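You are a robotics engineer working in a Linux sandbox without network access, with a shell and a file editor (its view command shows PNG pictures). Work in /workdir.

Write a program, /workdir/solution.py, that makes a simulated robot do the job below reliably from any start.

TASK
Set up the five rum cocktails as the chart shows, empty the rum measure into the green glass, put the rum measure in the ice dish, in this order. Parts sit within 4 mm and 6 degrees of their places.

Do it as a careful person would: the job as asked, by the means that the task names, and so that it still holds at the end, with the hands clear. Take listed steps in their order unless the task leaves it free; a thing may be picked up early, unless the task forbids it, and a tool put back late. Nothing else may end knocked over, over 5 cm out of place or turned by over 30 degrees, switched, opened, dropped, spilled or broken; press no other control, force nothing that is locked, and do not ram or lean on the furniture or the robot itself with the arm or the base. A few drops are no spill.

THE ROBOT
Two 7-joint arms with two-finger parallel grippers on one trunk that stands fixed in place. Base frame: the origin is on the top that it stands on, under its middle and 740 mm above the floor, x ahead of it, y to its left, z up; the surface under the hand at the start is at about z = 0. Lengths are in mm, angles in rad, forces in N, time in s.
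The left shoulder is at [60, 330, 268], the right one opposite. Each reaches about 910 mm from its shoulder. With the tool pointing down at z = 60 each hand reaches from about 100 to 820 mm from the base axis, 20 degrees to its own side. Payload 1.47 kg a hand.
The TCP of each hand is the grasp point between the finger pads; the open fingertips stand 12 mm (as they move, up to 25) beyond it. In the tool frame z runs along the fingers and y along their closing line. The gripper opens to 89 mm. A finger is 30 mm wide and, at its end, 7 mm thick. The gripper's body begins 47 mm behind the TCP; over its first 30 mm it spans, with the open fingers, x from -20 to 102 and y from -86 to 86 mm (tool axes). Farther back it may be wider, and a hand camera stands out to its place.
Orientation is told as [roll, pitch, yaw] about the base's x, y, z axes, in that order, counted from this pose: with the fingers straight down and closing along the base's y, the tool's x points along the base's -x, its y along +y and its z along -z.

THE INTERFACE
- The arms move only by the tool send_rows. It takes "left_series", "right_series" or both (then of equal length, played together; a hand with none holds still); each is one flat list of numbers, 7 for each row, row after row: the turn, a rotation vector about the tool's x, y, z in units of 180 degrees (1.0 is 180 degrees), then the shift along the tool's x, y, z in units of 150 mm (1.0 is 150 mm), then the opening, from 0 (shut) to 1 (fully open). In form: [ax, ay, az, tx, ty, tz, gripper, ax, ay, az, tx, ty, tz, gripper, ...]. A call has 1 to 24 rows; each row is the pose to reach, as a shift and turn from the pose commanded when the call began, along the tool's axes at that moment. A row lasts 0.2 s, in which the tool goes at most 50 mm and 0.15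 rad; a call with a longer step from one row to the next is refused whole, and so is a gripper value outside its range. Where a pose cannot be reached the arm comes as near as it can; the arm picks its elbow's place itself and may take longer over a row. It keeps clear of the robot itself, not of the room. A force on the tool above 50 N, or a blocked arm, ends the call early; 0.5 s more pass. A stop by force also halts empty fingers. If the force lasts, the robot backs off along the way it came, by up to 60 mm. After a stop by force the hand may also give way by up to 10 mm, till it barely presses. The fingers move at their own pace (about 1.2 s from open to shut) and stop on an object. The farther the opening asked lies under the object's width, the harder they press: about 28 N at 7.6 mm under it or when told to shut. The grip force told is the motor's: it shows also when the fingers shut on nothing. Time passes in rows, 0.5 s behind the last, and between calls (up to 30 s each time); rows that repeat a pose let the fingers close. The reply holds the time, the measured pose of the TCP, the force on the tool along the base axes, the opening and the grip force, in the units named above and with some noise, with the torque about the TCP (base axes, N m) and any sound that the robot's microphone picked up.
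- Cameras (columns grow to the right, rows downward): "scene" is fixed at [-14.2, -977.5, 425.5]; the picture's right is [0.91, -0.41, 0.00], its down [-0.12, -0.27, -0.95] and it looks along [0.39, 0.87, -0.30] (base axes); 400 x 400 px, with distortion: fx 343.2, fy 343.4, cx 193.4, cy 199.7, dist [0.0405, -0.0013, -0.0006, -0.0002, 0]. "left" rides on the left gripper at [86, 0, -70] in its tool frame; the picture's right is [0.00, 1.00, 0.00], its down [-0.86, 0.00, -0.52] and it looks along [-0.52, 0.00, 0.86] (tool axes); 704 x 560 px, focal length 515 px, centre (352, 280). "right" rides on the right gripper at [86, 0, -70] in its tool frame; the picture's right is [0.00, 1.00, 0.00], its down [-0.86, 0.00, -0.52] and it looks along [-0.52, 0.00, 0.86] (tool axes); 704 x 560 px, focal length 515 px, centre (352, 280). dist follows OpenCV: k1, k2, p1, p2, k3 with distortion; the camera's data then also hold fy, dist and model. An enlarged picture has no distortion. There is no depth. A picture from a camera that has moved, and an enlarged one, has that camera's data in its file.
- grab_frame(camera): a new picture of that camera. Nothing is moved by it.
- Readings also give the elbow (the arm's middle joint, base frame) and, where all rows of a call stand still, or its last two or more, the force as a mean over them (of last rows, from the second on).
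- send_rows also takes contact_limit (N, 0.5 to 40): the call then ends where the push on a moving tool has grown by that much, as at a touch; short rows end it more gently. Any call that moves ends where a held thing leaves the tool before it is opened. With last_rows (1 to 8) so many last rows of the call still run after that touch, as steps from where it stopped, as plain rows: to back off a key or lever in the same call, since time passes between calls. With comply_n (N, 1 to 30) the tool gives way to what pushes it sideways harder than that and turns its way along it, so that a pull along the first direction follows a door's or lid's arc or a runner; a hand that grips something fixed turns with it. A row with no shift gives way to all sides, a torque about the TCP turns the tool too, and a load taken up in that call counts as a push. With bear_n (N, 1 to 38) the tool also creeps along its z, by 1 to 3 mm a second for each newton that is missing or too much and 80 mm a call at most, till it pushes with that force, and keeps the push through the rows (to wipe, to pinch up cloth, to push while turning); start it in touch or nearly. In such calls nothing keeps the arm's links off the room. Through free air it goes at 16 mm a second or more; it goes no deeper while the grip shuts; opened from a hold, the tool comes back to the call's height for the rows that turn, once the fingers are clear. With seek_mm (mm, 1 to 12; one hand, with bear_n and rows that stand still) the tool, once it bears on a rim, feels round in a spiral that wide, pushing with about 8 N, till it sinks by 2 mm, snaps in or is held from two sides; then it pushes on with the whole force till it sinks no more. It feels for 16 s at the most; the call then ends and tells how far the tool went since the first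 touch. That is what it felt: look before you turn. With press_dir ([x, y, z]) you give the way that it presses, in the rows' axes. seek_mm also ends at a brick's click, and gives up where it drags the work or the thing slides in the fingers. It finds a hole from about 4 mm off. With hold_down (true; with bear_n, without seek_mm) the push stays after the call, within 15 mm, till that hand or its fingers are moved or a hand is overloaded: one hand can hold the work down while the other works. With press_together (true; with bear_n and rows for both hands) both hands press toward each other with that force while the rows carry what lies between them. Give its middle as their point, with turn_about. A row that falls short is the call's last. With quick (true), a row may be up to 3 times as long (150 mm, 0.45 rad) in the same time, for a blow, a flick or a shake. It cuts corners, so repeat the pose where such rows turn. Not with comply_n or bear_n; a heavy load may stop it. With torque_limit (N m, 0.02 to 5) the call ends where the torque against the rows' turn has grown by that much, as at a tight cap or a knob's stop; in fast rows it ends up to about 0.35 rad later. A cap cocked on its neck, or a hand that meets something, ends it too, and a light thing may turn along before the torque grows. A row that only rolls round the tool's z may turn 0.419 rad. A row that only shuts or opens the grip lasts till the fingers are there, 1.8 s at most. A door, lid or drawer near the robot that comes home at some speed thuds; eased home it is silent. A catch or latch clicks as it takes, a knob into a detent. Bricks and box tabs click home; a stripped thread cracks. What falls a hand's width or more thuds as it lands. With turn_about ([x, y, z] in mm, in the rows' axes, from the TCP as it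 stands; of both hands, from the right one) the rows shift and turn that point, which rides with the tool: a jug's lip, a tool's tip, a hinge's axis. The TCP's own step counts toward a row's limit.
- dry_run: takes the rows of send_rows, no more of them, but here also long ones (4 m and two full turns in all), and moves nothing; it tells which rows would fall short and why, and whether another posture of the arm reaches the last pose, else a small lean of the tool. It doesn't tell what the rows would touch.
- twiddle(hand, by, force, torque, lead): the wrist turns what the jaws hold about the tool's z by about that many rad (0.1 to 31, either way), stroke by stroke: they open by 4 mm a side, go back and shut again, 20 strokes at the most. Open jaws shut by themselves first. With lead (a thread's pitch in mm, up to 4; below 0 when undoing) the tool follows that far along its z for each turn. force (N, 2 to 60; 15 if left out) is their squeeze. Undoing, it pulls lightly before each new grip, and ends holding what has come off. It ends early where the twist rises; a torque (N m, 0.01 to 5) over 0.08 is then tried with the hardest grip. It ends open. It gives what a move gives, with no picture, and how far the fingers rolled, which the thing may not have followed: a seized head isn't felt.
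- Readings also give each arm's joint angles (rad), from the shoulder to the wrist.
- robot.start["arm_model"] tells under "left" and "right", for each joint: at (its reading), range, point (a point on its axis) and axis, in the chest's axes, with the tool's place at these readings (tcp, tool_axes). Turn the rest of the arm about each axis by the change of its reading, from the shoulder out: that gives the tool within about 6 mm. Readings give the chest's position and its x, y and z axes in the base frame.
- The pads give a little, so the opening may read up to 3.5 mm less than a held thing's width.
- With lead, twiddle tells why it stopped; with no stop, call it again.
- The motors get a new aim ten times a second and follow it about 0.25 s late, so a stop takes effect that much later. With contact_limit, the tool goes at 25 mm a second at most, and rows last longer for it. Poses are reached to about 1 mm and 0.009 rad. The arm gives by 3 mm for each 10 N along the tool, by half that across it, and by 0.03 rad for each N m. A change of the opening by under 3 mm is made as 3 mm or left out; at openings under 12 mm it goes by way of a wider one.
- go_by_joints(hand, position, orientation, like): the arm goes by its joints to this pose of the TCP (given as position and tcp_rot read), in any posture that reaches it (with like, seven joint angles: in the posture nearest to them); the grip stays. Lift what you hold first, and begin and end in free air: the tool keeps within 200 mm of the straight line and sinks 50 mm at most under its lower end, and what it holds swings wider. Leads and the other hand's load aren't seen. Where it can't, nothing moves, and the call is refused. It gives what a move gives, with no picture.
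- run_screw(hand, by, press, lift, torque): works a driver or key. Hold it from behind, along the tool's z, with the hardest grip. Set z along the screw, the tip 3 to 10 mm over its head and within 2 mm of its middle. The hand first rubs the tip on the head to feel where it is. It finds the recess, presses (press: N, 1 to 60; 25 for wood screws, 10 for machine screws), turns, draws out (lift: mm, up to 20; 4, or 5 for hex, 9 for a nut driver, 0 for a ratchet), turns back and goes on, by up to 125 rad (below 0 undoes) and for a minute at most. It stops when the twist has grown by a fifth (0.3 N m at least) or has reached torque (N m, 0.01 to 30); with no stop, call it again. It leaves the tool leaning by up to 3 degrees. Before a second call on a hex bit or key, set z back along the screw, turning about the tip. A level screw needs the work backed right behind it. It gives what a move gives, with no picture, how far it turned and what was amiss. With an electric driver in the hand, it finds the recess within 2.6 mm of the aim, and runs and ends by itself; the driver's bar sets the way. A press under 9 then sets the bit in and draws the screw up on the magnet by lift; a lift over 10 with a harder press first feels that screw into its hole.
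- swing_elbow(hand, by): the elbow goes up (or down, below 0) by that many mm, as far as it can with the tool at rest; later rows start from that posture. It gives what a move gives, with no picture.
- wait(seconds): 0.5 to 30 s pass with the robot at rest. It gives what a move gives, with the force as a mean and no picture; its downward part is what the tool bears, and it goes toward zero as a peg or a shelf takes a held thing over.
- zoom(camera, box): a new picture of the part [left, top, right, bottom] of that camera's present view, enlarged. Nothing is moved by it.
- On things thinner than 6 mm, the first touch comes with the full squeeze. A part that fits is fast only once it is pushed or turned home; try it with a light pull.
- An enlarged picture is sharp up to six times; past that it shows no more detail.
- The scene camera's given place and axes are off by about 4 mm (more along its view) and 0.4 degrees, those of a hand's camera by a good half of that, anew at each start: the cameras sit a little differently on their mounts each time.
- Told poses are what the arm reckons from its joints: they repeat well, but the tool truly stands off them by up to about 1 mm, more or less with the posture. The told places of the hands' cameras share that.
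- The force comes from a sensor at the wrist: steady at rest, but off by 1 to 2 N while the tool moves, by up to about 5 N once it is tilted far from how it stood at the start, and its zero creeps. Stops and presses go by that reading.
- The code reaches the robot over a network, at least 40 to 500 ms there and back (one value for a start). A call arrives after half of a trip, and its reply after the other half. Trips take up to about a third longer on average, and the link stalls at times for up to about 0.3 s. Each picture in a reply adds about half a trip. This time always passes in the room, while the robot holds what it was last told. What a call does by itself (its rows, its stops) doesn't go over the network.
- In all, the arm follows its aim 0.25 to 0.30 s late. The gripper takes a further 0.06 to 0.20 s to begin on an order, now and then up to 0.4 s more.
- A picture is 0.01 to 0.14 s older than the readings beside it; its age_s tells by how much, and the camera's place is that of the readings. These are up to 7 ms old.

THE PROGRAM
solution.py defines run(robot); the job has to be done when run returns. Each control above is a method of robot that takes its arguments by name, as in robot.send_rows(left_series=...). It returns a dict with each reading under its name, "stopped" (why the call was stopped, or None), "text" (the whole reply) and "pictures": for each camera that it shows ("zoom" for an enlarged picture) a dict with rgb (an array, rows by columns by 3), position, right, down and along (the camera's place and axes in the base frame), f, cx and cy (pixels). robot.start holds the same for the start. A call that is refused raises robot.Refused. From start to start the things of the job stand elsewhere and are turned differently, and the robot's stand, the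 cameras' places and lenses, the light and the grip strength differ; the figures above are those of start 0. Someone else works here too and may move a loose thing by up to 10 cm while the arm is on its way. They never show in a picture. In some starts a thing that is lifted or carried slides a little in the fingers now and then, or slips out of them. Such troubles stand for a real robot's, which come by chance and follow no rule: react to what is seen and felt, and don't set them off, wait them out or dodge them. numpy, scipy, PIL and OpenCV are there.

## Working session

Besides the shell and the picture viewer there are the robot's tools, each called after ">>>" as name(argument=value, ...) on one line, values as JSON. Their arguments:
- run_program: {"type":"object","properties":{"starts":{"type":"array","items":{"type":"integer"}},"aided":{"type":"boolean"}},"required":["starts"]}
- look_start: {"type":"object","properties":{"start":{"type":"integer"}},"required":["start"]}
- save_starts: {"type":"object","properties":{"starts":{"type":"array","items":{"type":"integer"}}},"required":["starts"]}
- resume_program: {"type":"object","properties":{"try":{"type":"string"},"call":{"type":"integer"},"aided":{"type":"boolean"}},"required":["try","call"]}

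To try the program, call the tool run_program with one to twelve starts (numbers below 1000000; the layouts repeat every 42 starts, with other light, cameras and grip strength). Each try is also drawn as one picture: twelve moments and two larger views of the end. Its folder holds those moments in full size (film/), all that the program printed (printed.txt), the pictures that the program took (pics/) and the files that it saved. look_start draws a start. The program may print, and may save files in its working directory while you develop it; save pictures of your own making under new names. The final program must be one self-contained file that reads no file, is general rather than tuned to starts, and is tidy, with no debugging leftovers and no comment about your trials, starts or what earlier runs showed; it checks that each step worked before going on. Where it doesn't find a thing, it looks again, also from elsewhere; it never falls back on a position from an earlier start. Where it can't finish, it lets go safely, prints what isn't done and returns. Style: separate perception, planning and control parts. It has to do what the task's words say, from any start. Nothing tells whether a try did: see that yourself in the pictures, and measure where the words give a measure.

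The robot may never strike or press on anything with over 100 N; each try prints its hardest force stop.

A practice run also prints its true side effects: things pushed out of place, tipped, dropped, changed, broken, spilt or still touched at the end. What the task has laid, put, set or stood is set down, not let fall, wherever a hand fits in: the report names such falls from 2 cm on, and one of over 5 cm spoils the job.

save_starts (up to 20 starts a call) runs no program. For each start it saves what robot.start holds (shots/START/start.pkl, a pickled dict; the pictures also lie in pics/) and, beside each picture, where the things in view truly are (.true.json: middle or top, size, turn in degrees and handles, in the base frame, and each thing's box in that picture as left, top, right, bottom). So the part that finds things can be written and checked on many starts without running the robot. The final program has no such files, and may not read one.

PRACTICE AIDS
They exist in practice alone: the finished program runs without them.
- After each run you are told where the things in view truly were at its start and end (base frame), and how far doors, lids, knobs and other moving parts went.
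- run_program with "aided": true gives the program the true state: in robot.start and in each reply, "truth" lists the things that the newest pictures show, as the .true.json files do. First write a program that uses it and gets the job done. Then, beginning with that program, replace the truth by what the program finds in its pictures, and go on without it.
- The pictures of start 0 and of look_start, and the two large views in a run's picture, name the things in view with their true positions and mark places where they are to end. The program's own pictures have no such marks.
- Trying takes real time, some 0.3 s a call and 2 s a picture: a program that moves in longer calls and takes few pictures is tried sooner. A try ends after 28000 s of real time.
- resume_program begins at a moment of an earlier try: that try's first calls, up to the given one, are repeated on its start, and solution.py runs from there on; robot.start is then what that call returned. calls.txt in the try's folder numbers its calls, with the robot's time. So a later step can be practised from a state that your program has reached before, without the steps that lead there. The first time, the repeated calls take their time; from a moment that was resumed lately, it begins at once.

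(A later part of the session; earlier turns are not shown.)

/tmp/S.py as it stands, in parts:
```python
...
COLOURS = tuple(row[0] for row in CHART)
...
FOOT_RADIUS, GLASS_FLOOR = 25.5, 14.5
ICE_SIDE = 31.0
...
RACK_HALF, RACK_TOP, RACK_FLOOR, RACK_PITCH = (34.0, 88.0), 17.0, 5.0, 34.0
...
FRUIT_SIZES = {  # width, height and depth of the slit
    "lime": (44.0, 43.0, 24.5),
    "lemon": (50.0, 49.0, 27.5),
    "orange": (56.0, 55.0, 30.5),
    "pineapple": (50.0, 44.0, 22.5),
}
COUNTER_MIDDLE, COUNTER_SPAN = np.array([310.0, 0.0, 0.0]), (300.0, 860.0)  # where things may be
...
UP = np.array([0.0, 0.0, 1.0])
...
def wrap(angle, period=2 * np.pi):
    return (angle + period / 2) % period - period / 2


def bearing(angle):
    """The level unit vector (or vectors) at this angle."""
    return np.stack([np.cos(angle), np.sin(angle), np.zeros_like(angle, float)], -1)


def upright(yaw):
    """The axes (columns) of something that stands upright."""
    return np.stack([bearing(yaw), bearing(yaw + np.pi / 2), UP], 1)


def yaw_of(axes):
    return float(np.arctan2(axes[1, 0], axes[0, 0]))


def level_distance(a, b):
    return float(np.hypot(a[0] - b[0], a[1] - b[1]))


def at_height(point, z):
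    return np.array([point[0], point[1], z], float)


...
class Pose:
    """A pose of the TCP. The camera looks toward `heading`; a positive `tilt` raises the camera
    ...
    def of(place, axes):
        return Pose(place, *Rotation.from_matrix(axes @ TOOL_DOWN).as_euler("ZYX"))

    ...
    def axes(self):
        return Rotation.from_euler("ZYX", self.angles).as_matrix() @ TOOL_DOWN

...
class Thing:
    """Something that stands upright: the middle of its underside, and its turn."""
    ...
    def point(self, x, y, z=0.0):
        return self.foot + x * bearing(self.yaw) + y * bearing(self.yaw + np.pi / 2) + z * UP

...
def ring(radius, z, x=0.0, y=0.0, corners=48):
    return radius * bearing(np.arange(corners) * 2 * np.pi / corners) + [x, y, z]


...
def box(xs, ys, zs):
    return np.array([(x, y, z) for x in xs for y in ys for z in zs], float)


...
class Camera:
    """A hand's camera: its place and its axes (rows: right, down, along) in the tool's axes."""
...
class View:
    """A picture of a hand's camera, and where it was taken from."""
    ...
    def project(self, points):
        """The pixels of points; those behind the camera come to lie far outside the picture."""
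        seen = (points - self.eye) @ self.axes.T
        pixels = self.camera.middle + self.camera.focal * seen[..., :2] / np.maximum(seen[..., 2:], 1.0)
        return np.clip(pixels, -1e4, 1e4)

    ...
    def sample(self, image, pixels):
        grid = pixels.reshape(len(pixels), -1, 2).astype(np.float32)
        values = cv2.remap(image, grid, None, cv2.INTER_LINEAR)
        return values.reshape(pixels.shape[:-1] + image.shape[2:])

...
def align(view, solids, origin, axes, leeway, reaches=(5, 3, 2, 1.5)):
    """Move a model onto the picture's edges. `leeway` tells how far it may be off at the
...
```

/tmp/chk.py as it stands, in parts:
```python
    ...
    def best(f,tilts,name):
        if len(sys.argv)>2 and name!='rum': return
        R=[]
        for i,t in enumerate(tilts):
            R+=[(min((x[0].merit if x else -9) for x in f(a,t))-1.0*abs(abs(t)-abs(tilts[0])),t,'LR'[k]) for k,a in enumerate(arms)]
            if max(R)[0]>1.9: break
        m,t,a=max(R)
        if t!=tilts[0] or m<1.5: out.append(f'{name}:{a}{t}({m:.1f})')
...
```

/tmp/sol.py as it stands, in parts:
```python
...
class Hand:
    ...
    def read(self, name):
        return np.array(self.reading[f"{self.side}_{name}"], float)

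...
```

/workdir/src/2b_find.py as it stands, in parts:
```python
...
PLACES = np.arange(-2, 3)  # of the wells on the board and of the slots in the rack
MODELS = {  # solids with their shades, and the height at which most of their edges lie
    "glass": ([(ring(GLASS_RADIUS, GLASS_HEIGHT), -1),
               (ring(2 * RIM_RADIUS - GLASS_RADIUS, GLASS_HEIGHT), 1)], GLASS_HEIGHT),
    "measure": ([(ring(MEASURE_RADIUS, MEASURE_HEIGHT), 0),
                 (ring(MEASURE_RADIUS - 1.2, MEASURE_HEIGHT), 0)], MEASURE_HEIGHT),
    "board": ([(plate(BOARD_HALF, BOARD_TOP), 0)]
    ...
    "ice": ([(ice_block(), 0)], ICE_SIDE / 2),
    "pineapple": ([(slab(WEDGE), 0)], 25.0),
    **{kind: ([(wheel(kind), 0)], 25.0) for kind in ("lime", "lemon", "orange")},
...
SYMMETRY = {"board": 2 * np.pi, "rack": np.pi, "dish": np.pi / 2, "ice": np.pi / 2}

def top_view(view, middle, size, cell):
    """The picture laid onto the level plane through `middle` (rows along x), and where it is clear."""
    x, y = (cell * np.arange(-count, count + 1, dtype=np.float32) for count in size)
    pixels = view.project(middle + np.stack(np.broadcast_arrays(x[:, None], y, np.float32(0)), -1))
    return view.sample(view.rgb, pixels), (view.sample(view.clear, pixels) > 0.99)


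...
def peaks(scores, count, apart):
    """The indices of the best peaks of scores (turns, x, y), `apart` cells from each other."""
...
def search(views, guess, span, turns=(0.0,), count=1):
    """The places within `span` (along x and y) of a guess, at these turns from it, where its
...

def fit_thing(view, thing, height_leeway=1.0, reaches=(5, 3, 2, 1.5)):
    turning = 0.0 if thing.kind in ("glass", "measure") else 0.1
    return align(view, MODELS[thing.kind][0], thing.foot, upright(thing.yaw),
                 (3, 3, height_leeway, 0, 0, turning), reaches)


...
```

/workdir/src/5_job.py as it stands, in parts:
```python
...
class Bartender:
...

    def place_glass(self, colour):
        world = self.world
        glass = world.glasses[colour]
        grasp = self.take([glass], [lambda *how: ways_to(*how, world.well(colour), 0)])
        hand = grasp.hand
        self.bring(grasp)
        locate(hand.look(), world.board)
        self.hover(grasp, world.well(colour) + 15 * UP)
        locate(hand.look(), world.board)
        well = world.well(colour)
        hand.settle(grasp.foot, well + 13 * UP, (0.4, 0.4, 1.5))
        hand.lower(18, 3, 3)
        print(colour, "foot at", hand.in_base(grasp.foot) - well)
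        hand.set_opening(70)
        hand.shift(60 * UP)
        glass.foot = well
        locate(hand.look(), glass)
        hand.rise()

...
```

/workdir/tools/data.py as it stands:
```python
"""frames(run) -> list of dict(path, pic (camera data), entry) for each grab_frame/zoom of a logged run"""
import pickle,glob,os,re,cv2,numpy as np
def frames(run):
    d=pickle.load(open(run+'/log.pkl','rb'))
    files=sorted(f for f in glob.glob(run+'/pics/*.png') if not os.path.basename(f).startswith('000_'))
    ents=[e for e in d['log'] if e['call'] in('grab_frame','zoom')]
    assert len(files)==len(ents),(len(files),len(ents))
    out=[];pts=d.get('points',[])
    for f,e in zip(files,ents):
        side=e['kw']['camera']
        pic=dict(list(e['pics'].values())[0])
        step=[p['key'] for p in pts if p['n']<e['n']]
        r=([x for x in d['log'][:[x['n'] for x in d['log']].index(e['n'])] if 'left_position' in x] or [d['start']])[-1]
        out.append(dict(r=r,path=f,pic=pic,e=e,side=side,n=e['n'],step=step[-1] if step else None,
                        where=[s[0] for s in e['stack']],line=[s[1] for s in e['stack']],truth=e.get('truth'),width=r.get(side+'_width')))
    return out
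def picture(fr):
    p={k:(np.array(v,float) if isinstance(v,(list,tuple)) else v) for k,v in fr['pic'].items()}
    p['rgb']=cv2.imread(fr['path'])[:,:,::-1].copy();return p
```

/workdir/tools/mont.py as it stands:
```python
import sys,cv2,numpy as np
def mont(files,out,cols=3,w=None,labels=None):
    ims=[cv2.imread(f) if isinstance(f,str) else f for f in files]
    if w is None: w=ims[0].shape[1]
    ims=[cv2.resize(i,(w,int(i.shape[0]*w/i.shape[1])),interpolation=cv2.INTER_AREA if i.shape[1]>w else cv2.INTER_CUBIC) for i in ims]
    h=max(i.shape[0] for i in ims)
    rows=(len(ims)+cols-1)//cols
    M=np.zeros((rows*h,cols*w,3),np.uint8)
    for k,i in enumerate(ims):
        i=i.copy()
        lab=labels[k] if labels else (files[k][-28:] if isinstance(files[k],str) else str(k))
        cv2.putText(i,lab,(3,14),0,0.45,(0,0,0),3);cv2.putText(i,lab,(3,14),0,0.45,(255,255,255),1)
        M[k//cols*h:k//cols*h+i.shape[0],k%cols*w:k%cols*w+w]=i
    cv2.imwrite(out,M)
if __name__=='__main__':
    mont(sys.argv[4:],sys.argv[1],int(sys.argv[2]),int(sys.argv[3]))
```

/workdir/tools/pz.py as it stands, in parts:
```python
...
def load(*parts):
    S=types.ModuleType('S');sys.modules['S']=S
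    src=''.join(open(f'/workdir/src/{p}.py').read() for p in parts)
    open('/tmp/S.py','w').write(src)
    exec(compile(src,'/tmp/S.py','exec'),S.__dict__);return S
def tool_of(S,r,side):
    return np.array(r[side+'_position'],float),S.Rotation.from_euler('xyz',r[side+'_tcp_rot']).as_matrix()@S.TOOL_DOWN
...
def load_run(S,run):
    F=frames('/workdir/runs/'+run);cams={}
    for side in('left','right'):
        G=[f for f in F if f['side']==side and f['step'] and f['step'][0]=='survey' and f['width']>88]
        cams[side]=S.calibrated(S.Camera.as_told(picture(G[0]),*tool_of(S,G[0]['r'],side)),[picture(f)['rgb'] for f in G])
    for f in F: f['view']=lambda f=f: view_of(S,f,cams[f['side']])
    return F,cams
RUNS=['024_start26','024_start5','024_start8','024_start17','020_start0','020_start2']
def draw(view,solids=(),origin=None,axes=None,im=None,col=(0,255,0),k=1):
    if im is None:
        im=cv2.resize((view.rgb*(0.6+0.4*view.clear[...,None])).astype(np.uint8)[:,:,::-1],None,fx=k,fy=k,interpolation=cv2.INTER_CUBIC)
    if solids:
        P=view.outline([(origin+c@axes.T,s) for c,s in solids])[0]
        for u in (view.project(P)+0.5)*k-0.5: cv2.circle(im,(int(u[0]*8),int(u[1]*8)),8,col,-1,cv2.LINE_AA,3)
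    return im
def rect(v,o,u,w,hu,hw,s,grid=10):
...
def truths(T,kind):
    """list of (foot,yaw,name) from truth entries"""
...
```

View /workdir/tmp/a.jpg

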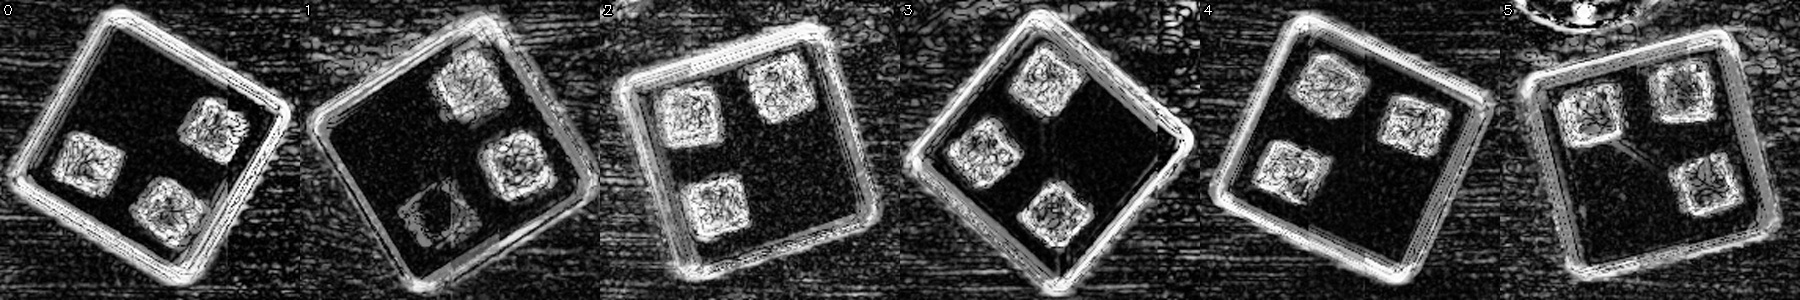

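```bash
cd /workdir && python3 - <<'EOF'
s=open('src/2b_find.py').read()
a=s.index('def fit_thing')
s=s[:a]+'''def fit_thing(view, thing, height_leeway=1.0):
    turning = 0.1 if thing.kind in SYMMETRY else 0.0
    return align(view, MODELS[thing.kind][0], thing.foot, upright(thing.yaw),
                 (3, 3, height_leeway, 0, 0, turning))


def refined(views, thing):
    """A thing fitted in each view that shows it, and how well these views bear it out."""
    fits = [fit_thing(view, thing) for view in views]
    visible, support = np.array([(fit.visible, fit.support) for fit in fits]).T
    weights = (visible * support) ** 4 + 1e-12
    foot = np.average([fit.origin for fit in fits], 0, weights)
    turn = np.average([wrap(yaw_of(fit.axes) - thing.yaw) for fit in fits], 0, weights)
    merit = np.average(support, 0, visible**2 + 1e-9) * min(visible.max() / 0.5, 1)
    return replace(thing, foot=at_height(foot, thing.foot[2]), yaw=thing.yaw + turn), merit


def colours_at(views, points):
    """Hue (degrees), saturation and value of the points, in every view that shows them."""
    seen = [view.sample(view.rgb, pixels)[view.sample(view.clear, pixels) > 0.99]
            for view in views for pixels in [view.project(points)]]
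    return cv2.cvtColor(np.vstack([*seen, np.zeros((1, 3), np.float32)])[None] / 255,
                        cv2.COLOR_RGB2HSV)[0]


def likeness(views, points, hues):
    """For each hue (middle, spread), the share of the points that has it."""
    hue, saturation, _ = colours_at(views, points).T
    return np.array([np.mean((saturation > 0.25) * np.exp(-0.5 * (wrap(hue - middle, 360) / spread) ** 2))
                     for middle, spread in hues])


def glass_colours(views, glass):
    points = [ring(radius, z, corners=20) for radius, z in
              ((7, GLASS_FLOOR), (14, GLASS_FLOOR), (20, GLASS_FLOOR), (25, 9), (25, 4))]
    return likeness(views, glass.foot + np.vstack(points), [GLASS_HUES[name] for name in COLOURS])


def paleness(views, thing):
    """The share of a thing's top that is grey or white, unlike the wooden counter."""
    half_x, half_y, radius, top = thing.outline
    grid = box(*(np.linspace(-0.7, 0.7, 7) * (half + radius) for half in (half_x, half_y)), (0,))
    points = at_height(thing.foot, top) + grid @ upright(thing.yaw).T
    return float(np.mean(colours_at(views, points)[:, 1] < 0.33))


def sparkle(views, middle, span):
    """A map, in 1 mm cells about `middle`, of how much fine texture there is in a patch the size of
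    an ice block. Ice has much of it; glare can wash it out, so the best view counts."""
    maps = []
    for view in views:
        colours, clear = top_view(view, middle, (span + 15, span + 15), 1.0)
        detail = ((colours - cv2.medianBlur(colours.astype(np.uint8), 9)) ** 2).sum(2)
        maps.append(cv2.blur(clear * detail / (detail + 8.0**2), (27, 27))[15:-15, 15:-15])
    return np.max(maps, 0)


def sparkle_of(views, block):
    return float(sparkle(views, block.foot + ICE_SIDE / 2 * UP, 0)[0, 0])


def candidates(views, kind, count, middle=COUNTER_MIDDLE, span=COUNTER_SPAN):
    """What looks like things of a kind, with how much it does, best first."""
    turns = np.arange(0, SYMMETRY.get(kind, 0.01), np.radians(2 if kind == "board" else 4))
    found = []
    for guess, _ in search(views, Thing(kind, middle), span, turns, count):
        thing, merit = refined(views, guess)
        if kind in ("dish", "rack", "measure"):
            merit *= min(0.3 + paleness(views, thing), 1)
        found.append((thing, merit))
    return sorted(found, key=lambda pair: -pair[1])


def find_ice(views, middle, yaw, reach, count):
    """Ice blocks whose feet are within a square about `middle`, the clearest first."""
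    span = int(1.42 * reach)
    offsets = box(*[np.arange(-span, span + 1)] * 2, (0,)).reshape(2 * span + 1, -1, 3)
    scores = sparkle(views, middle + ICE_SIDE / 2 * UP, span)
    scores *= np.abs(offsets @ upright(yaw)).max(2) <= reach
    views = sorted(views, key=lambda view: level_distance(view.eye, middle))
    blocks = []
    for _, x, y in peaks(scores[None] - 0.3, count, 1.1 * ICE_SIDE):
        guess = Thing("ice", middle + offsets[x, y], yaw)
        blocks += [block for block, _ in search(views, guess, 4, QUARTER_TURNS)] or [guess]
    return blocks


def find_fruit(views, rack, kinds):
    """The fruit in the rack's slots, told apart by the colour of the rind and by shape."""
    slots = [rack.point(0, place * RACK_PITCH, RACK_FLOOR) for place in PLACES]
    merits = np.zeros((len(slots), len(kinds)))
    for row, column in np.ndindex(merits.shape):
        fruit = Thing(kinds[column], slots[row], rack.yaw)
        top = FRUIT_SIZES[fruit.kind][1]
        rind = np.array([fruit.point(x, y, top - 2 - x**2 / 45)
                         for x in np.linspace(-13, 13, 9) for y in (-1, 1)])
        merits[row, column] = likeness(views, rind, [FRUIT_HUES[fruit.kind]])[0] + refined(views, fruit)[1]
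    DEBUG["fruit"] = merits  #dev
    return [Thing(kinds[column], slots[row], rack.yaw)
            for row, column in zip(*optimize.linear_sum_assignment(-merits))
            if merits[row, column] > 0.5]
DEBUG = {}  #dev
'''
s=s.replace('''

def top_view''','''QUARTER_TURNS = np.radians(np.arange(-42, 45, 6))
GLASS_HUES = {"green": (80, 22), "blue": (240, 50), "orange": (22, 4.5), "yellow": (39, 6),
              "red": (7, 7)}  # middle and spread, in degrees
FRUIT_HUES = {"lime": (82, 12), "lemon": (55, 6), "orange": (33, 7), "pineapple": (39, 6)}


def top_view''',1)
open('src/2b_find.py','w').write(s)
EOF
cat > /tmp/t2.py <<'EOF'
import sys,time;sys.path.insert(0,'tools')
from pz import *
S=load('1_facts','2a_core','2b_find')
for r in RUNS:
    F,cams=load_run(S,r)
    G=[f for f in F if f['step'][0]=='survey' and f['view']().eye[2]>510 and f['view']().axes[2,2]<-.99]
    V=[f['view']() for f in G];T=sum((f['truth'] for f in G),[])
    print(r,len(V));best={}
    for kind,c in(('glass',7),('measure',3),('board',2),('dish',2),('rack',2)):
        R=S.candidates(V,kind,c);tt=truths(T,kind);o=[];best[kind]=R[0][0]
        for th,m in R:
            t=min(tt,key=lambda t:S.level_distance(t[0],th.foot));d=S.level_distance(t[0],th.foot)
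            o.append(f'{m:.2f}'+('' if d<5 else 'X'))
            if kind=='glass' and d<5:
                c=S.glass_colours(V,th);k=S.COLOURS.index(t[2].split()[0]);o[-1]+=f'({t[2][0]} {c[k]:.2f} {np.delete(c,k).max():.2f})'
        print(f'  {kind}',*o,end='')
    ice=S.find_ice(V,best['dish'].foot+[0,0,4],best['dish'].yaw,45,4);tt=truths(T,'ice')
    print('\n  ice',*[(lambda t:f'{S.sparkle_of(V,c):.2f}:{S.level_distance(t[0],c.foot):.0f}/{np.degrees(S.wrap(c.yaw-t[1],np.pi/2)):.0f}')(min(tt,key=lambda t:S.level_distance(t[0],c.foot))) for c in ice])
    fr=S.find_fruit(V,best['rack'],['lime','pineapple','lime','lemon','orange'])
    print('  ',[f.kind[:3] for f in fr],*S.DEBUG['fruit'][:,1:])
    o=[]
    for f in F:
        if f['step'][0] in('add_ice','place_glass') and f['where'][-3] in('add_ice','place_glass'):
            v=f['view']();t=truths(f['truth'],'glass');t=[x for x in t if x[2].startswith(f['step'][1][0])]
            if t and t[0][0][2]==13 and f['width']>34: o.append(f"{f['step'][0][0]}{S.sparkle_of([v],S.Thing('ice',t[0][0]+[0,0,14.5])):.2f}")
    print('  ',*o)
EOF
python3 /tmp/t2.py
```

```text
024_start26 6
  glass 0.83(g 0.44 0.20) 0.82(y 0.63 0.24) 0.81(o 0.67 0.05) 0.80(b 0.18 0.11) 0.77(r 0.32 0.19) 0.17X 0.12X  measure 0.68 0.21X 0.07X  board 0.84 0.69X  dish 0.88 0.69X  rack 0.86 0.69X
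  ice 0.59:14/15 0.62:3/1 0.54:3/2 0.53:14/9
   ['ora', 'lem', 'lim', 'pin', 'lim'] [1.25 0.37 0.6  1.24] [0.55 0.85 1.15 0.59] [0.52 1.61 0.52 0.55] [1.7  0.64 0.68 1.17] [0.49 1.61 0.45 0.58]
   a0.00 a0.00 a0.00 a0.00 a0.00 a0.00
024_start5 6
  glass 0.83(o 0.51 0.07) 0.82(b 0.48 0.23) 0.82(r 0.37 0.21) 0.79(g 0.25 0.25) 0.78(y 0.73 0.14) 0.19X 0.16X  measure 0.56 0.11X 0.10X  board 0.79 0.61X  dish 0.85 0.51X  rack 0.73 0.63X
  ice 0.57:5/2 0.54:3/3 0.34:26/-11 0.32:19/-11
   ['ora', 'lem', 'lim', 'pin', 'lim'] [0.8  0.55 0.59 1.54] [0.72 0.64 1.51 0.6 ] [0.53 1.5  0.57 0.6 ] [1.6  0.62 0.7  1.41] [0.56 1.6  0.65 0.64]
   a0.00 a0.00 a0.00 a0.00 a0.00 a0.00
024_start8 6
  glass 0.83(b 0.50 0.17) 0.81(r 0.71 0.21) 0.81(o 0.95 0.12) 0.77(g 0.60 0.16) 0.63(y 0.57 0.26) 0.25X 0.13X  measure 0.73 0.14X 0.11X  board 0.80 0.63X  dish 0.84 0.61X  rack 0.76 0.56X
  ice 0.71:7/-3 0.67:10/8 0.72:2/1 0.31:25/9
   ['ora', 'lem', 'lim', 'pin', 'lim'] [1.   0.57 0.6  1.52] [0.82 0.78 1.61 0.61] [0.7  1.72 0.67 0.75] [1.52 0.57 0.49 1.28] [0.39 1.51 0.53 0.47]
   a0.19 a0.00 a0.00 a0.00 a0.00 a0.00
024_start17 6
  glass 0.85(b 0.41 0.12) 0.83(g 0.57 0.19) 0.83(y 0.77 0.18) 0.81(o 0.91 0.08) 0.80(r 0.64 0.25) 0.28X 0.19X  measure 0.68 0.36X 0.15X  board 0.82 0.69X  dish 0.76 0.60X  rack 0.67 0.46X
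  ice 0.65:10/1 0.59:1/3 0.55:1/2 0.29:23/-17
   ['ora', 'lem', 'lim', 'pin', 'lim'] [1.06 0.59 0.65 1.66] [0.66 0.64 1.51 0.51] [0.39 1.42 0.51 0.51] [1.5  0.39 0.45 1.32] [0.38 1.52 0.48 0.54]
   a0.14 a0.00 a0.14 a0.00 a0.00 a0.00
020_start0 6
  glass 0.87(r 0.70 0.24) 0.86(o 0.26 0.03) 0.85(b 0.18 0.12) 0.84(g 0.09 0.09) 0.81(y 0.41 0.21) 0.16X 0.15X  measure 0.65 0.13X 0.11X  board 0.80 0.66X  dish 0.81 0.21X  rack 0.87 0.55X
  ice 0.62:1/2 0.64:1/3 0.62:2/1 0.30:29/-11
   ['ora', 'lem', 'lim', 'pin', 'lim'] [1.13 0.49 0.61 0.92] [0.63 0.73 0.84 0.55] [0.56 1.55 0.61 0.63] [1.32 0.5  0.67 0.89] [0.45 1.62 0.6  0.55]
   a0.00 a0.00 a0.00 a0.00 a0.00 a0.00
020_start2 6
  glass 0.87(b 0.25 0.10) 0.83(r 0.77 0.14) 0.78(y 0.72 0.19) 0.76(g 0.47 0.27) 0.75(o 0.80 0.15) 0.25X 0.14X  measure 0.75 0.32X 0.10X  board 0.84 0.69X  dish 0.79 0.20X  rack 0.60 0.16X
  ice 0.67:8/2 0.63:2/3 0.56:1/1 0.32:30/9
   ['ora', 'lem', 'lim', 'pin', 'lim'] [1.44 0.63 0.68 1.61] [0.68 0.6  1.48 0.61] [0.36 1.43 0.56 0.65] [1.29 0.44 0.47 1.34] [0.52 1.27 0.69 0.41]
   a0.00 a0.00 a0.00 a0.00 a0.00 a0.00
```

```bash
cd /workdir && cat >> tools/pz.py <<'EOF'
def load_sets(S):
    out=[]
    for a,d,t in pickle.load(open('/tmp/sets.pkl','rb')):
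        v=S.View.__new__(S.View);v.__dict__.update(d);v.camera=S.Camera(**d['camera'])
        out.append((a,v,t['things'] if isinstance(t,dict) else t))
    return out
def wake(v):
    import copy
    w=copy.copy(v);w.rgb=v.rgb.astype(np.float32);w.clear=v.clear.astype(np.float32);return w
EOF
python3 - <<'EOF'
import sys,time;sys.path.insert(0,'tools')
from pz import *
S=load('1_facts','2a_core','2b_find')
R=[];ims=[];orders=set()
for a,v,T in load_sets(S):
    v=wake(v);c={}
    o=truths(T,'orange')
    o=[x for x in o if 'wheel' in x[2]]
    for k in S.FRUIT_SIZES:
        for p,y,n in truths(T,k):
            if o: orders.add((k,round((p-o[0][0])@S.bearing(y+np.pi/2)/34)))
            ht=S.FRUIT_SIZES[k][1]
            u=v.project(p+np.array([(x,yy,ht-1-x*x/45) for x in np.linspace(-18,18,13) for yy in(-1,1)])@S.upright(y).T)
            if (v.sample(v.clear,u)>.99).all(): c[k]=np.median(v.sample(v.rgb,u),0)
    if 'orange' in c and 'pineapple' in c:
        R.append([*c['orange'],*c['pineapple']]);p,y,_=o[0]
        ims.append(rect(v,p+[0,0,35]-68*S.bearing(y+np.pi/2),S.bearing(y+np.pi/2),S.bearing(y),100,45,1.5,0))
R=np.array(R);print(len(R),orders);d=R[:,:3]-R[:,3:];print(np.sort(d[:,0]).round(),np.sort(d.mean(1)).round())
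mont(ims,'tmp/a.jpg',6)
EOF
```

```text
34 {('lime', -4), ('orange', 0), ('lime', -2), ('lemon', -1), ('pineapple', -3)}
[ 0.  2. 11. 11. 12. 13. 15. 17. 21. 22. 22. 22. 24. 25. 27. 28. 29. 30. 30. 31. 31. 35. 35. 36. 37. 39. 40. 48. 49. 49. 49. 52. 53. 55.] [ 2.  8. 11. 14. 14. 14. 16. 16. 19. 21. 21. 22. 23. 24. 26. 26. 27. 27. 27. 28. 28. 29. 30. 32. 32. 33. 33. 35. 37. 37. 38. 38. 46. 50.]
```

View /workdir/tmp/a.jpg

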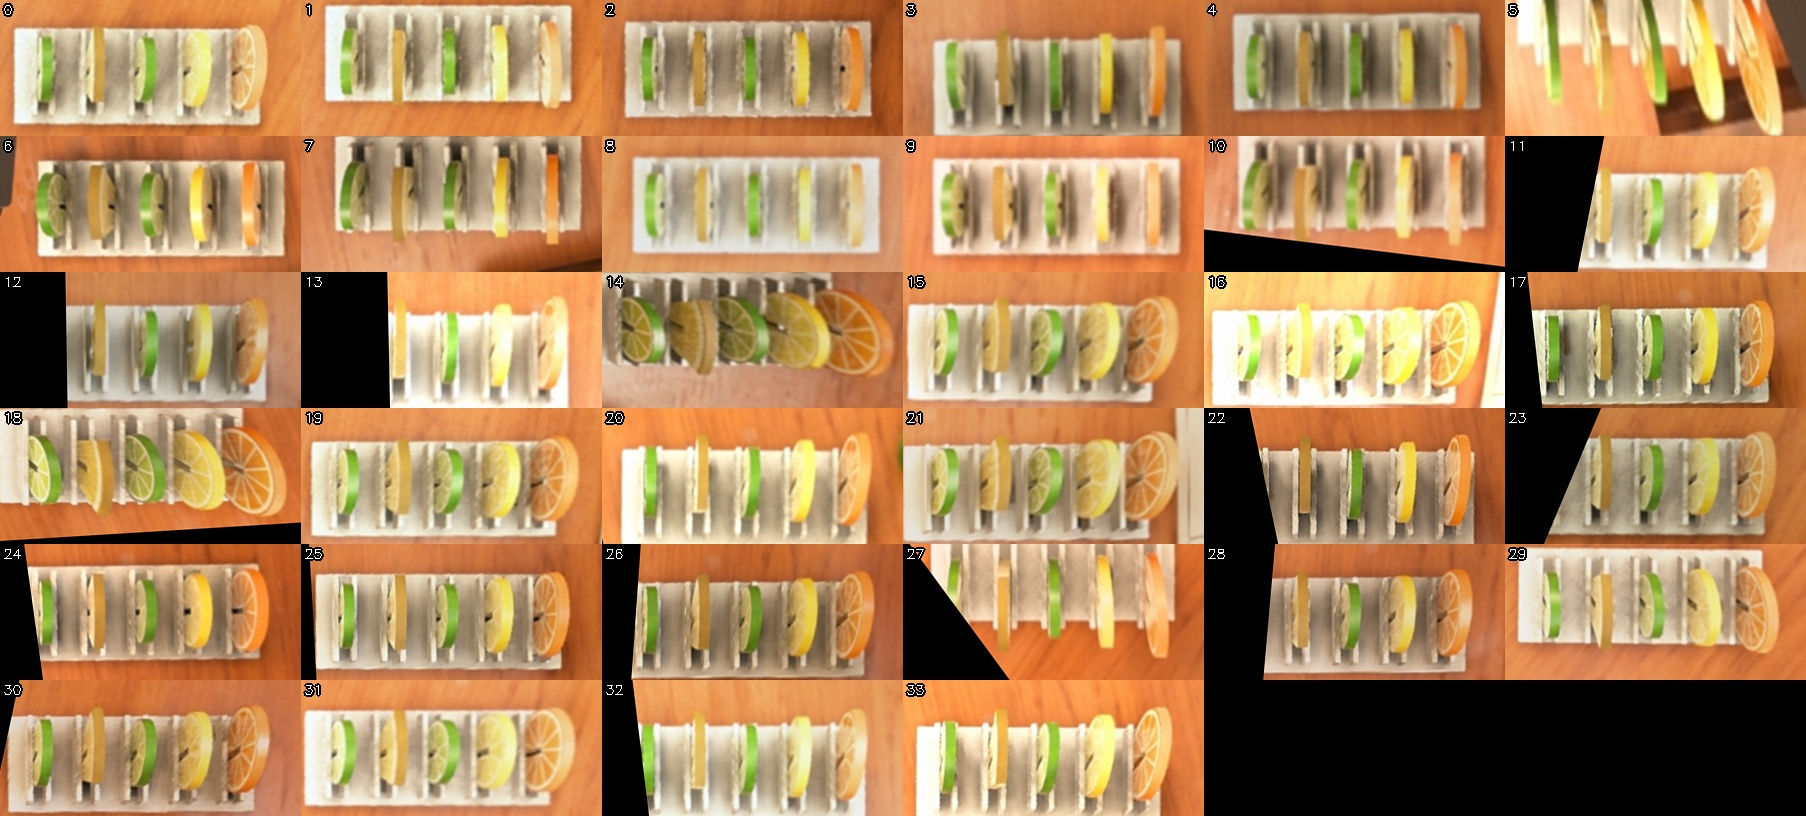

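```bash
cd /workdir && python3 - <<'EOF'
s=open('src/2b_find.py').read()
a=s.index('def colours_at');b=s.index('def candidates')
s=s[:a]+'''def colours_at(views, points):
    """The colours of the points in every view that shows them."""
    seen = [view.sample(view.rgb, pixels)[view.sample(view.clear, pixels) > 0.99]
            for view in views for pixels in [view.project(points)]]
    return np.vstack([*seen, np.zeros((1, 3), np.float32)])


def hues_at(views, points):
    """Their hues, in degrees, and their saturations."""
    return cv2.cvtColor(colours_at(views, points)[None] / 255, cv2.COLOR_RGB2HSV)[0].T[:2]


def glass_colours(views, glass):
    """How much of a glass's foot has each of the five colours."""
    points = [ring(radius, z, corners=20) for radius, z in
              ((7, GLASS_FLOOR), (14, GLASS_FLOOR), (20, GLASS_FLOOR), (25, 9), (25, 4))]
    hue, saturation = hues_at(views, glass.foot + np.vstack(points))
    middle, spread = np.array([GLASS_HUES[name] for name in COLOURS]).T[..., None]
    return np.mean((saturation > 0.25) * np.exp(-0.5 * (wrap(hue - middle, 360) / spread) ** 2), 1)


def paleness(views, thing):
    """The share of a thing's top that is grey or white, unlike the wooden counter."""
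    half_x, half_y, radius, top = thing.outline
    grid = box(*(np.linspace(-0.7, 0.7, 7) * (half + radius) for half in (half_x, half_y)), (0,))
    points = at_height(thing.foot, top) + grid @ upright(thing.yaw).T
    return float(np.mean(hues_at(views, points)[1] < 0.33))


def sparkle(views, middle, span):
    """How much fine texture there is in a level plane, in 1 mm cells about `middle`. Ice has
    much of it. Steep views count most, and places that glare washes out hardly at all."""
    total, weight = 0.0, 0.02
    for view in views:
        colours, clear = top_view(view, middle, (span, span), 1.0)
        detail = ((colours - cv2.medianBlur(colours.astype(np.uint8), 9)) ** 2).sum(2)
        lit = cv2.blur((colours.min(2) < 240).astype(np.float32), (15, 15))
        steepness = (view.eye - middle)[2] / np.linalg.norm(view.eye - middle)
        trust = clear * (lit + 0.05) * steepness**6
        total, weight = total + trust * detail / (detail + 8.0**2), weight + trust
    return total / weight


def sparkle_of(views, block):
    return float(sparkle(views, block.foot + ICE_SIDE / 2 * UP, 13).mean())


'''+s[b:]
a=s.index('def find_ice')
s=s[:a]+'''def find_ice(views, middle, yaw, reach, count):
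    """Ice blocks that lie within a square about `middle`, the clearest first."""
    span = int(1.42 * reach)
    offsets = box(*[np.arange(-span, span + 1)] * 2, (0,)).reshape(2 * span + 1, -1, 3)
    inside = np.abs(offsets @ upright(yaw)).max(2) <= reach
    scores = cv2.blur(sparkle(views, middle + ICE_SIDE / 2 * UP, span) * inside, (31, 31))
    nearest = min(views, key=lambda view: level_distance(view.eye, middle))
    blocks = []
    for _, x, y in peaks(scores[None] - 0.3, count, 1.1 * ICE_SIDE):
        guess = Thing("ice", middle + offsets[x, y], yaw)
        blocks += [block for block, _ in search([nearest], guess, 4, QUARTER_TURNS)] or [guess]
    return blocks


def find_fruit(views, rack, kinds):
    """Fruit of these kinds in the rack's slots, told apart by the colour of the rind."""
    slots = [Thing(None, rack.point(0, place * RACK_PITCH, RACK_FLOOR), rack.yaw) for place in PLACES]
    rind = [(x, y, 44 - x**2 / 45) for x in np.linspace(-13, 13, 9) for y in (-1, 0, 1)]
    colours = np.array([np.median(colours_at(views, np.array([slot.point(*at) for at in rind])), 0)
                        for slot in slots])
    kinds = [*kinds, *[None] * (len(slots) - len(kinds))]
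    unlike = colours[:, None] - [RIND_COLOURS[kind] for kind in kinds]
    costs = ((unlike - 0.4 * unlike.mean(2, keepdims=True)) ** 2).sum(2)
    DEBUG["fruit"] = costs, colours  #dev
    return [replace(slots[row], kind=kinds[column])
            for row, column in zip(*optimize.linear_sum_assignment(costs))
            if kinds[column] and np.ptp(colours[row]) > 35]
DEBUG = {}  #dev
'''
a=s.index('FRUIT_HUES');b=s.index('\n',a)
s=s[:a]+'''RIND_COLOURS = {"lime": (150, 190, 75), "lemon": (240, 228, 125), "orange": (245, 185, 115),
                "pineapple": (205, 160, 80), None: (190, 178, 155)}'''+s[b:]
open('src/2b_find.py','w').write(s)
EOF
cat > /tmp/t6.py <<'EOF'
import sys,time,itertools;sys.path.insert(0,'tools')
from pz import *
S=load('1_facts','2a_core','2b_find')
K=['lime','pineapple','lime','lemon','orange'];C=[];M=[];I=[]
for a,v,T in load_sets(S):
    v=wake(v)
    for p,y,_ in truths(T,'rack'):
        rack=S.Thing('rack',p,y);u=v.project(np.array([rack.point(0,34*k,45) for k in range(-2,3)]))
        if not (v.sample(v.clear,u)>.99).all() or v.axes[2,2]>-.7: continue
        rack=S.refined([v],rack)[0]
        fr=S.find_fruit([v],rack,K);c,col=S.DEBUG['fruit'];C.append(col)
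        t=sorted(c[range(5),list(q)].sum() for q in itertools.permutations(range(5)) if [K[i] for i in q]!=K)
        M.append(round(t[0]-np.trace(c)))
        if [f.kind for f in fr]!=K: print('BAD',a,col)
    for p,y,_ in truths(T,'dish'):
        d=S.Thing('dish',p,y);u=v.project(np.array([d.point(x,yy,15) for x in(-55,55) for yy in(-55,55)]))
        if not (v.sample(v.clear,u)>.99).all(): continue
        tt=truths(T,'ice')
        if len(tt)<3: continue
        ice=S.find_ice([v],S.at_height(p,4),y,54,4)
        I.append(' '.join((lambda t:f'{S.sparkle_of([v],c):.1f}:{S.level_distance(t[0],c.foot):.0f}/{np.degrees(S.wrap(c.yaw-t[1],np.pi/2)):.0f}')(min(tt,key=lambda t:S.level_distance(t[0],c.foot))) for c in ice))
print(np.mean(C,0),sorted(M));print(' | '.join(I))
for r in RUNS:
    F,cams=load_run(S,r);o=[]
    for k,f in enumerate(F):
        if f['step'][0] in('add_ice','place_glass') and (F[k+1]['step']!=f['step']):
            v=f['view']();t=truths(f['truth'],'glass');t=[x for x in t if x[2].startswith(f['step'][1][0])]
            o.append(f"{f['step'][0][0]}{S.sparkle_of([v],S.Thing('ice',t[0][0]+[0,0,14.5])):.2f}")
    print('  ',*o)
EOF
python3 /tmp/t6.py
```

```text
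BAD 5 [[134.46 168.54  74.63]
 [192.28 154.85  98.63]
 [127.51 151.52  76.59]
 [203.58 171.52  89.42]
 [204.69 117.03  26.28]]
BAD 13 [[207.55 252.48  87.38]
 [253.74 247.2  116.85]
 [206.95 252.91  98.43]
 [253.41 253.55 182.68]
 [248.41 230.58 125.37]]
[[145.05 189.38  65.67]
 [209.52 162.43  74.75]
 [138.2  181.57  58.75]
 [238.29 225.58 125.27]
 [233.78 176.62 100.7 ]] [-1792, -88, 530, 585, 765, 837, 926, 976, 1027, 1140, 1343, 1526, 1662, 1779, 1858, 1967, 2007, 2018, 2037, 2083, 2088, 2173, 2288, 2323, 2391, 2492, 2729, 2765]
0.6:3/1 0.5:2/3 0.5:4/2 | 0.5:3/2 0.5:3/3 | 0.7:1/1 0.6:1/3 0.6:1/2 | 0.6:1/3 0.6:4/2 0.6:3/1 | 0.6:2/1 0.5:1/3 0.5:0/2 | 0.5:0/2 0.5:1/1 0.5:1/3 | 0.6:1/2 0.6:1/3 0.5:0/1 | 0.6:1/2 0.5:1/1 0.2:3/-3 | 0.8:0/-3 0.7:1/1 0.6:1/2 0.2:30/3 | 0.6:3/-4 0.3:3/3 0.3:2/1
   p0.47 p0.51 p0.51 p0.45 p0.40 a0.68 a0.66 a0.66
   p0.34 p0.39 p0.11 p0.29 p0.40 a0.72 a0.70 a0.64
   p0.35 p0.56 p0.40 p0.06 p0.43 a0.66 a0.65 a0.70
   p0.47 p0.50 p0.46 p0.47 p0.05 a0.71 a0.65 a0.64
   p0.32 p0.32 p0.45 p0.35 p0.32 a0.67 a0.68 a0.63
   p0.37 p0.39 p0.42 p0.46 p0.41 a0.59 a0.47 a0.58
```

```bash
cd /workdir && cat > /tmp/t7.py <<'EOF'
import sys,time,itertools;sys.path.insert(0,'tools')
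from pz import *
S=load('1_facts','2a_core','2b_find')
E={}
for r in RUNS:
    F,cams=load_run(S,r);o=[];q=[]
    for k,f in enumerate(F):
        side=f['side'];z=f['r'][side+'_position'][2]
        if f['step'][0] in('add_ice','garnish'):
            t=[x for x in truths(f['truth'],'glass') if x[2].startswith(f['step'][1][0])]
            if t and z>180 and S.level_distance(t[0][0],f['r'][side+'_position'])<35:
                v=f['view']();has=f['step'][0]=='garnish' and f['step'][1][0] in('green','blue','orange')
                o.append(f"{'+' if has else '-'}{S.sparkle([v],t[0][0]+[0,0,45.5],9).mean():.2f}")
        if f['step'][0]=='garnish':
            kind=f['step'][1][1];tt=[t for t in truths(f['truth'],kind) if t[0][2]==5 and S.level_distance(t[0],f['r'][side+'_position'])<12]
            if tt:
                v=f['view']();p,y,_=tt[0]
                fits={kk:S.align(v,S.MODELS[kk][0],p,S.upright(y),(3,3,1,0,0,0)) for kk in S.FRUIT_SIZES}
                rk=S.Thing('rack',S.at_height(p,0)-34*{'pineapple':-1,'lemon':1,'orange':2}.get(kind,0)*S.bearing(y+np.pi/2),y)
                if kind=='lime':
                    og=truths(f['truth'],'rack')
                    if og: rk.foot=og[0][0]
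                rf=S.fit_thing(v,rk);slot=rf.origin+rf.axes@[0,34*round((p-rf.origin)@rf.axes[:,1]/34),5]
                h=S.Pose.of(v.tcp,v.tool).heading;U=S.upright(h)
                E.setdefault((kind,z>150),[]).append([*(fits[kind].origin-p)@U,*(slot-p)@U,*(fits[kind].origin-slot)@U,rf.support,rf.visible,fits[kind].support,max(x.support for kk,x in fits.items() if kk!=kind)])
    print(*o)
for k in sorted(E):
    e=np.array(E[k]);print(k,len(e),np.median(e,0),'\n      ',e.std(0))
EOF
python3 /tmp/t7.py
```

```text
-0.11 -0.11 -0.11 +0.55 +0.55 +0.59 -0.32 -0.45
-0.16 -0.17 -0.45 +0.42 +0.71 +0.51 -0.45 -0.53 -0.48
-0.45 -0.52 -0.58 +0.57 +0.69 +0.63 -0.40 -0.47
-0.37 -0.10 -0.11 +0.53 +0.34 -0.30 -0.48 -0.48
-0.10 -0.08 -0.06 +0.63 +0.55 +0.67 -0.12 -0.13
-0.11 -0.47 -0.41 +0.25
('lemon', False) 5 [ 0.02 -0.18  0.7   0.05 -0.06 -0.72 -0.03 -0.12  1.18  0.77  0.84  0.79  0.64] 
       [0.43 0.18 0.19 0.54 0.42 0.18 0.32 0.31 0.24 0.11 0.03 0.01 0.03]
('lemon', True) 5 [ 0.23 -0.35  0.13  0.17 -0.15 -0.72  0.11 -0.2   0.79  0.8   1.    0.81  0.74] 
       [0.65 0.46 0.04 0.55 0.78 0.17 0.12 0.33 0.17 0.02 0.15 0.11 0.08]
('lime', False) 16 [-0.33  0.27  0.24 -0.56  0.16 -0.51  0.11  0.02  0.6   0.62  0.74  0.69  0.6 ] 
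       [0.39 0.39 0.23 0.53 0.38 0.44 0.43 0.17 0.51 0.09 0.12 0.08 0.05]
('lime', True) 11 [-0.44  0.04  0.04 -0.71  0.26 -0.35  0.09 -0.03  0.44  0.68  1.    0.6   0.58] 
       [0.71 0.56 0.05 0.55 0.56 0.15 0.32 0.34 0.17 0.07 0.13 0.09 0.09]
('orange', False) 5 [-0.38  0.19  0.57 -0.8   0.49  0.87  1.2   0.31 -0.12  0.7   0.68  0.7   0.52] 
       [0.45 0.38 0.2  0.59 0.54 0.79 0.64 0.37 0.89 0.01 0.02 0.09 0.01]
('orange', True) 5 [ 0.1   0.55  0.09 -0.02  0.58 -0.41  0.12  0.07  0.6   0.78  1.    0.76  0.7 ] 
       [0.56 0.53 0.06 0.49 0.76 0.19 0.13 0.24 0.17 0.04 0.04 0.12 0.12]
('pineapple', False) 5 [ 0.32 -0.37  0.5  -0.7  -0.48 -0.67  0.58 -0.14  1.04  0.73  0.82  0.79  0.63] 
       [0.5  0.32 0.08 0.49 0.36 0.32 0.36 0.29 0.27 0.04 0.02 0.03 0.02]
('pineapple', True) 5 [-0.11  0.08  0.07  0.12 -0.4  -0.77 -0.06  0.12  0.86  0.79  1.    0.62  0.65] 
       [0.7  0.36 0.06 0.66 0.45 0.25 0.24 0.25 0.27 0.02 0.13 0.03 0.04]
```

```bash
cd /workdir && cat > /tmp/t8.py <<'EOF'
import sys,time,itertools;sys.path.insert(0,'tools')
from pz import *
S=load('1_facts','2a_core','2b_find')
E={};ims={}
body=(np.vstack([S.ring(25.5,0),S.ring(29,82)]),0)
for r in RUNS:
    F,cams=load_run(S,r)
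    for k,f in enumerate(F):
        if 'take' not in f['where'] or (k+1<len(F) and 'take' in F[k+1]['where']): continue
        kind={'place_glass':'glass','add_ice':'ice','add_rum':'measure'}.get(f['step'][0]) or f['step'][1][1]
        v=f['view']();tt=[t for t in truths(f['truth'],kind) if t[0][2]>100]
        if not tt: continue
        p,y,_=tt[0];h=S.Pose.of(v.tcp,v.tool).heading;U=S.upright(h)
        # estimate before the grasp, carried along with the tool
        g=[x for x in F[:k] if x['step']==f['step'] and x['r'][x['side']+'_position'][2]<150 and any(S.level_distance(t[0],x['r'][x['side']+'_position'])<15 for t in truths(x['truth'],kind))][-1]
        w=g['view']();p0,y0,_=min(truths(g['truth'],kind),key=lambda t:S.level_distance(t[0],w.tcp))
        pre=S.fit_thing(w,S.Thing(kind,p0,y0)).origin
        d=pickle.load(open('/workdir/runs/'+r+'/log.pkl','rb'))['log']
        e=[x for x in d if g['n']<x['n']<f['n'] and any(s[0]=='set_opening' for s in x['stack'])][-1]
        t,R=tool_of(S,e,f['side']);exp=v.tcp+v.tool@((R.T@(pre-t))*[1,0,1])
        M=S.MODELS[kind][0]+([body] if kind=='glass' else [])
        fit=S.align(v,M,exp,U,(3,2,3,0,.05 if kind in('glass','measure') else 0,0),(10,6,3,2,1.5))
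        E.setdefault(kind,[]).append([*(fit.origin-exp)@U,*(fit.origin-p)@U,np.degrees(fit.axes[:,2]@U[:,0]),fit.support,fit.visible])
        ims.setdefault(kind,[]).append(draw(v,M,fit.origin,fit.axes)[130:,130:-130])
for k in sorted(E):
    e=np.array(E[k]);print(k,len(e),np.median(e,0),'\n      ',e.std(0),e[:,7].min())
mont([ims[k][j] for j in(0,3) for k in('glass','ice','lime','pineapple','orange')],'tmp/a.jpg',5,400)
EOF
python3 /tmp/t8.py
```

```text
Traceback (most recent call last):
  File "/tmp/t8.py", line 15, in <module>
    g=[x for x in F[:k] if x['step']==f['step'] and x['r'][x['side']+'_position'][2]<150 and any(S.level_distance(t[0],x['r'][x['side']+'_position'])<15 for t in truths(x['truth'],kind))][-1]
      ~~~~~~~~~~~~~~~~~~~~~~~~~~~~~~~~~~~~~~~~~~~~~~~~~~~~~~~~~~~~~~~~~~~~~~~~~~~~~~~~~~~~~~~~~~~~~~~~~~~~~~~~~~~~~~~~~~~~~~~~~~~~~~~~~~~~~~~~~~~~~~~~~~~~~~~~~~~~~~~~~~~~~~~~~~~~~~~~~~~~~^^^^
IndexError: list index out of range
```

View /workdir/tmp/a.jpg

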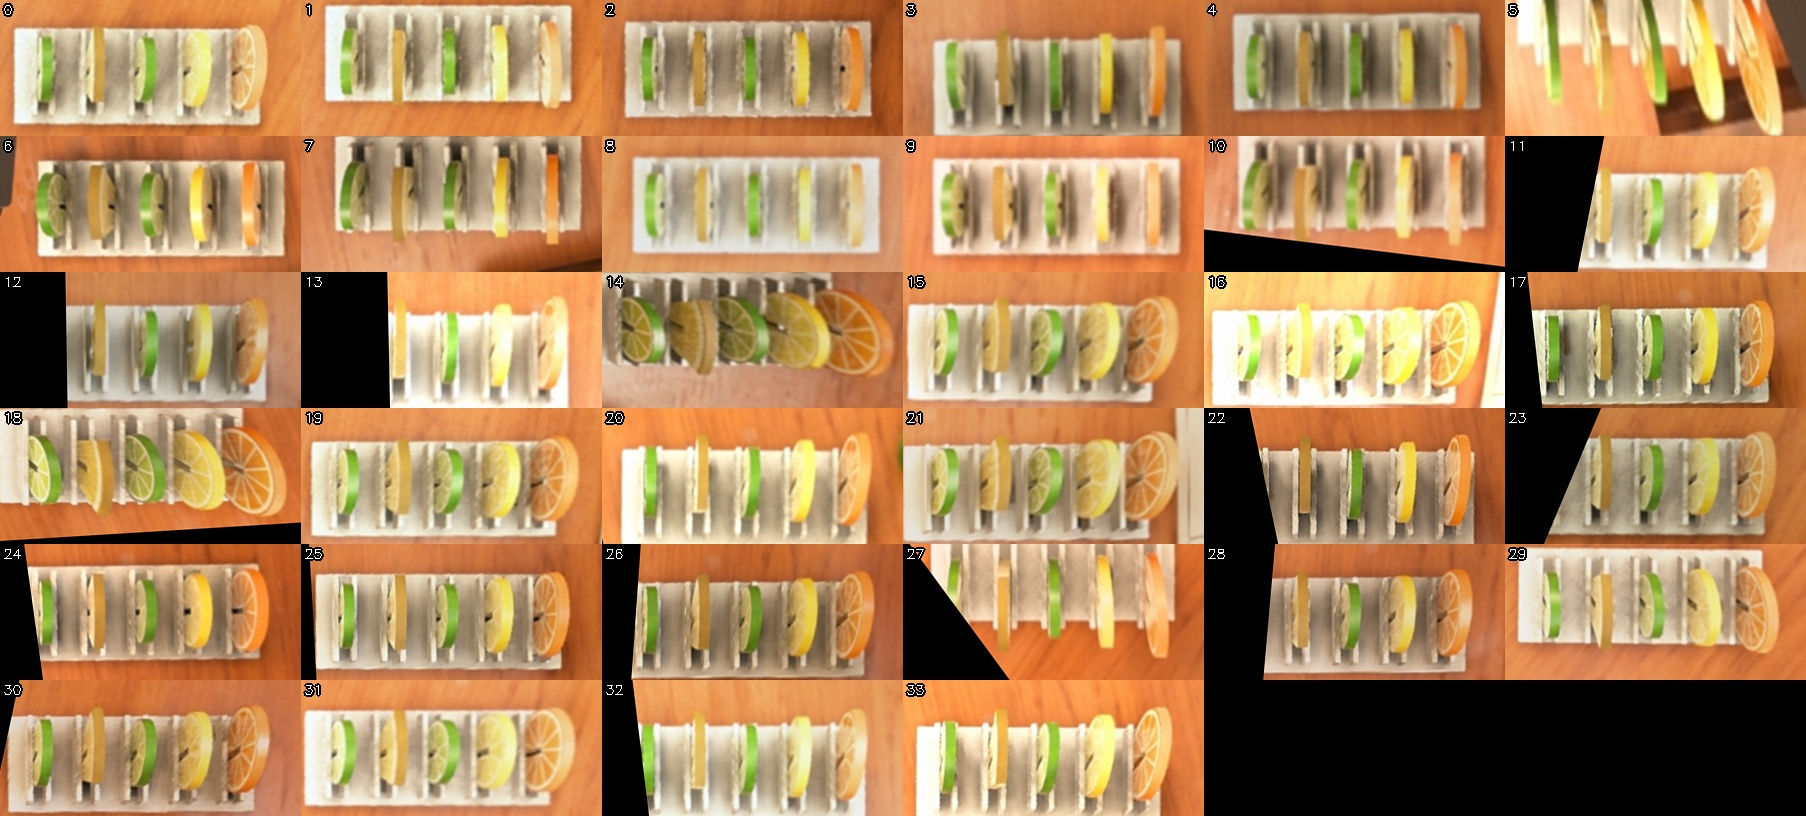

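```bash
cd /workdir && python3 - <<'EOF'
s=open('/tmp/t8.py').read()
s=s.replace("for t in truths(x['truth'],kind))][-1]","for t in truths(x['truth'],kind))]\n        if not g: continue\n        g=g[-1]")
open('/tmp/t8.py','w').write(s)
EOF
rm tmp/a.jpg; python3 /tmp/t8.py
```

```text
glass 30 [ 0.43 -0.01  1.04  0.24 -0.17  1.62 -0.86  0.53  0.33] 
       [0.87 0.36 2.06 0.96 0.46 2.11 0.77 0.09 0.03] 0.37300038148347747
ice 18 [ 1.13  0.16 -0.82  1.57  0.16 -1.12  0.    0.54  0.62] 
       [1.26 0.29 1.54 0.93 0.34 1.49 0.   0.07 0.06] 0.32888061076056796
lemon 5 [-0.12 -0.09 -0.13 -0.11  0.02  0.92  0.    0.83  0.43] 
       [0.48 0.13 0.58 0.44 0.17 0.56 0.   0.08 0.01] 0.7201525184500617
lime 10 [ 0.64 -0.01 -0.37  0.78  0.31 -0.31  0.    0.85  0.37] 
       [0.49 0.09 0.38 0.62 0.54 0.75 0.   0.06 0.03] 0.727964378973723
measure 4 [ 0.13 -0.02 -0.18  0.39  0.37  1.13 -0.36  0.89  0.3 ] 
       [0.32 0.27 0.25 0.3  0.77 0.48 0.06 0.05 0.03] 0.8139112551759877
orange 5 [ 0.48  0.01 -1.13  0.26 -0.03 -0.06  0.    0.68  0.47] 
       [1.39 0.07 1.43 1.68 0.27 1.51 0.   0.04 0.02] 0.6055654529961392
pineapple 5 [-0.25  0.03  0.35 -0.28 -0.02  0.88  0.    0.71  0.33] 
       [0.12 0.06 0.42 0.48 0.18 0.57 0.   0.04 0.04] 0.6715658702438045
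```

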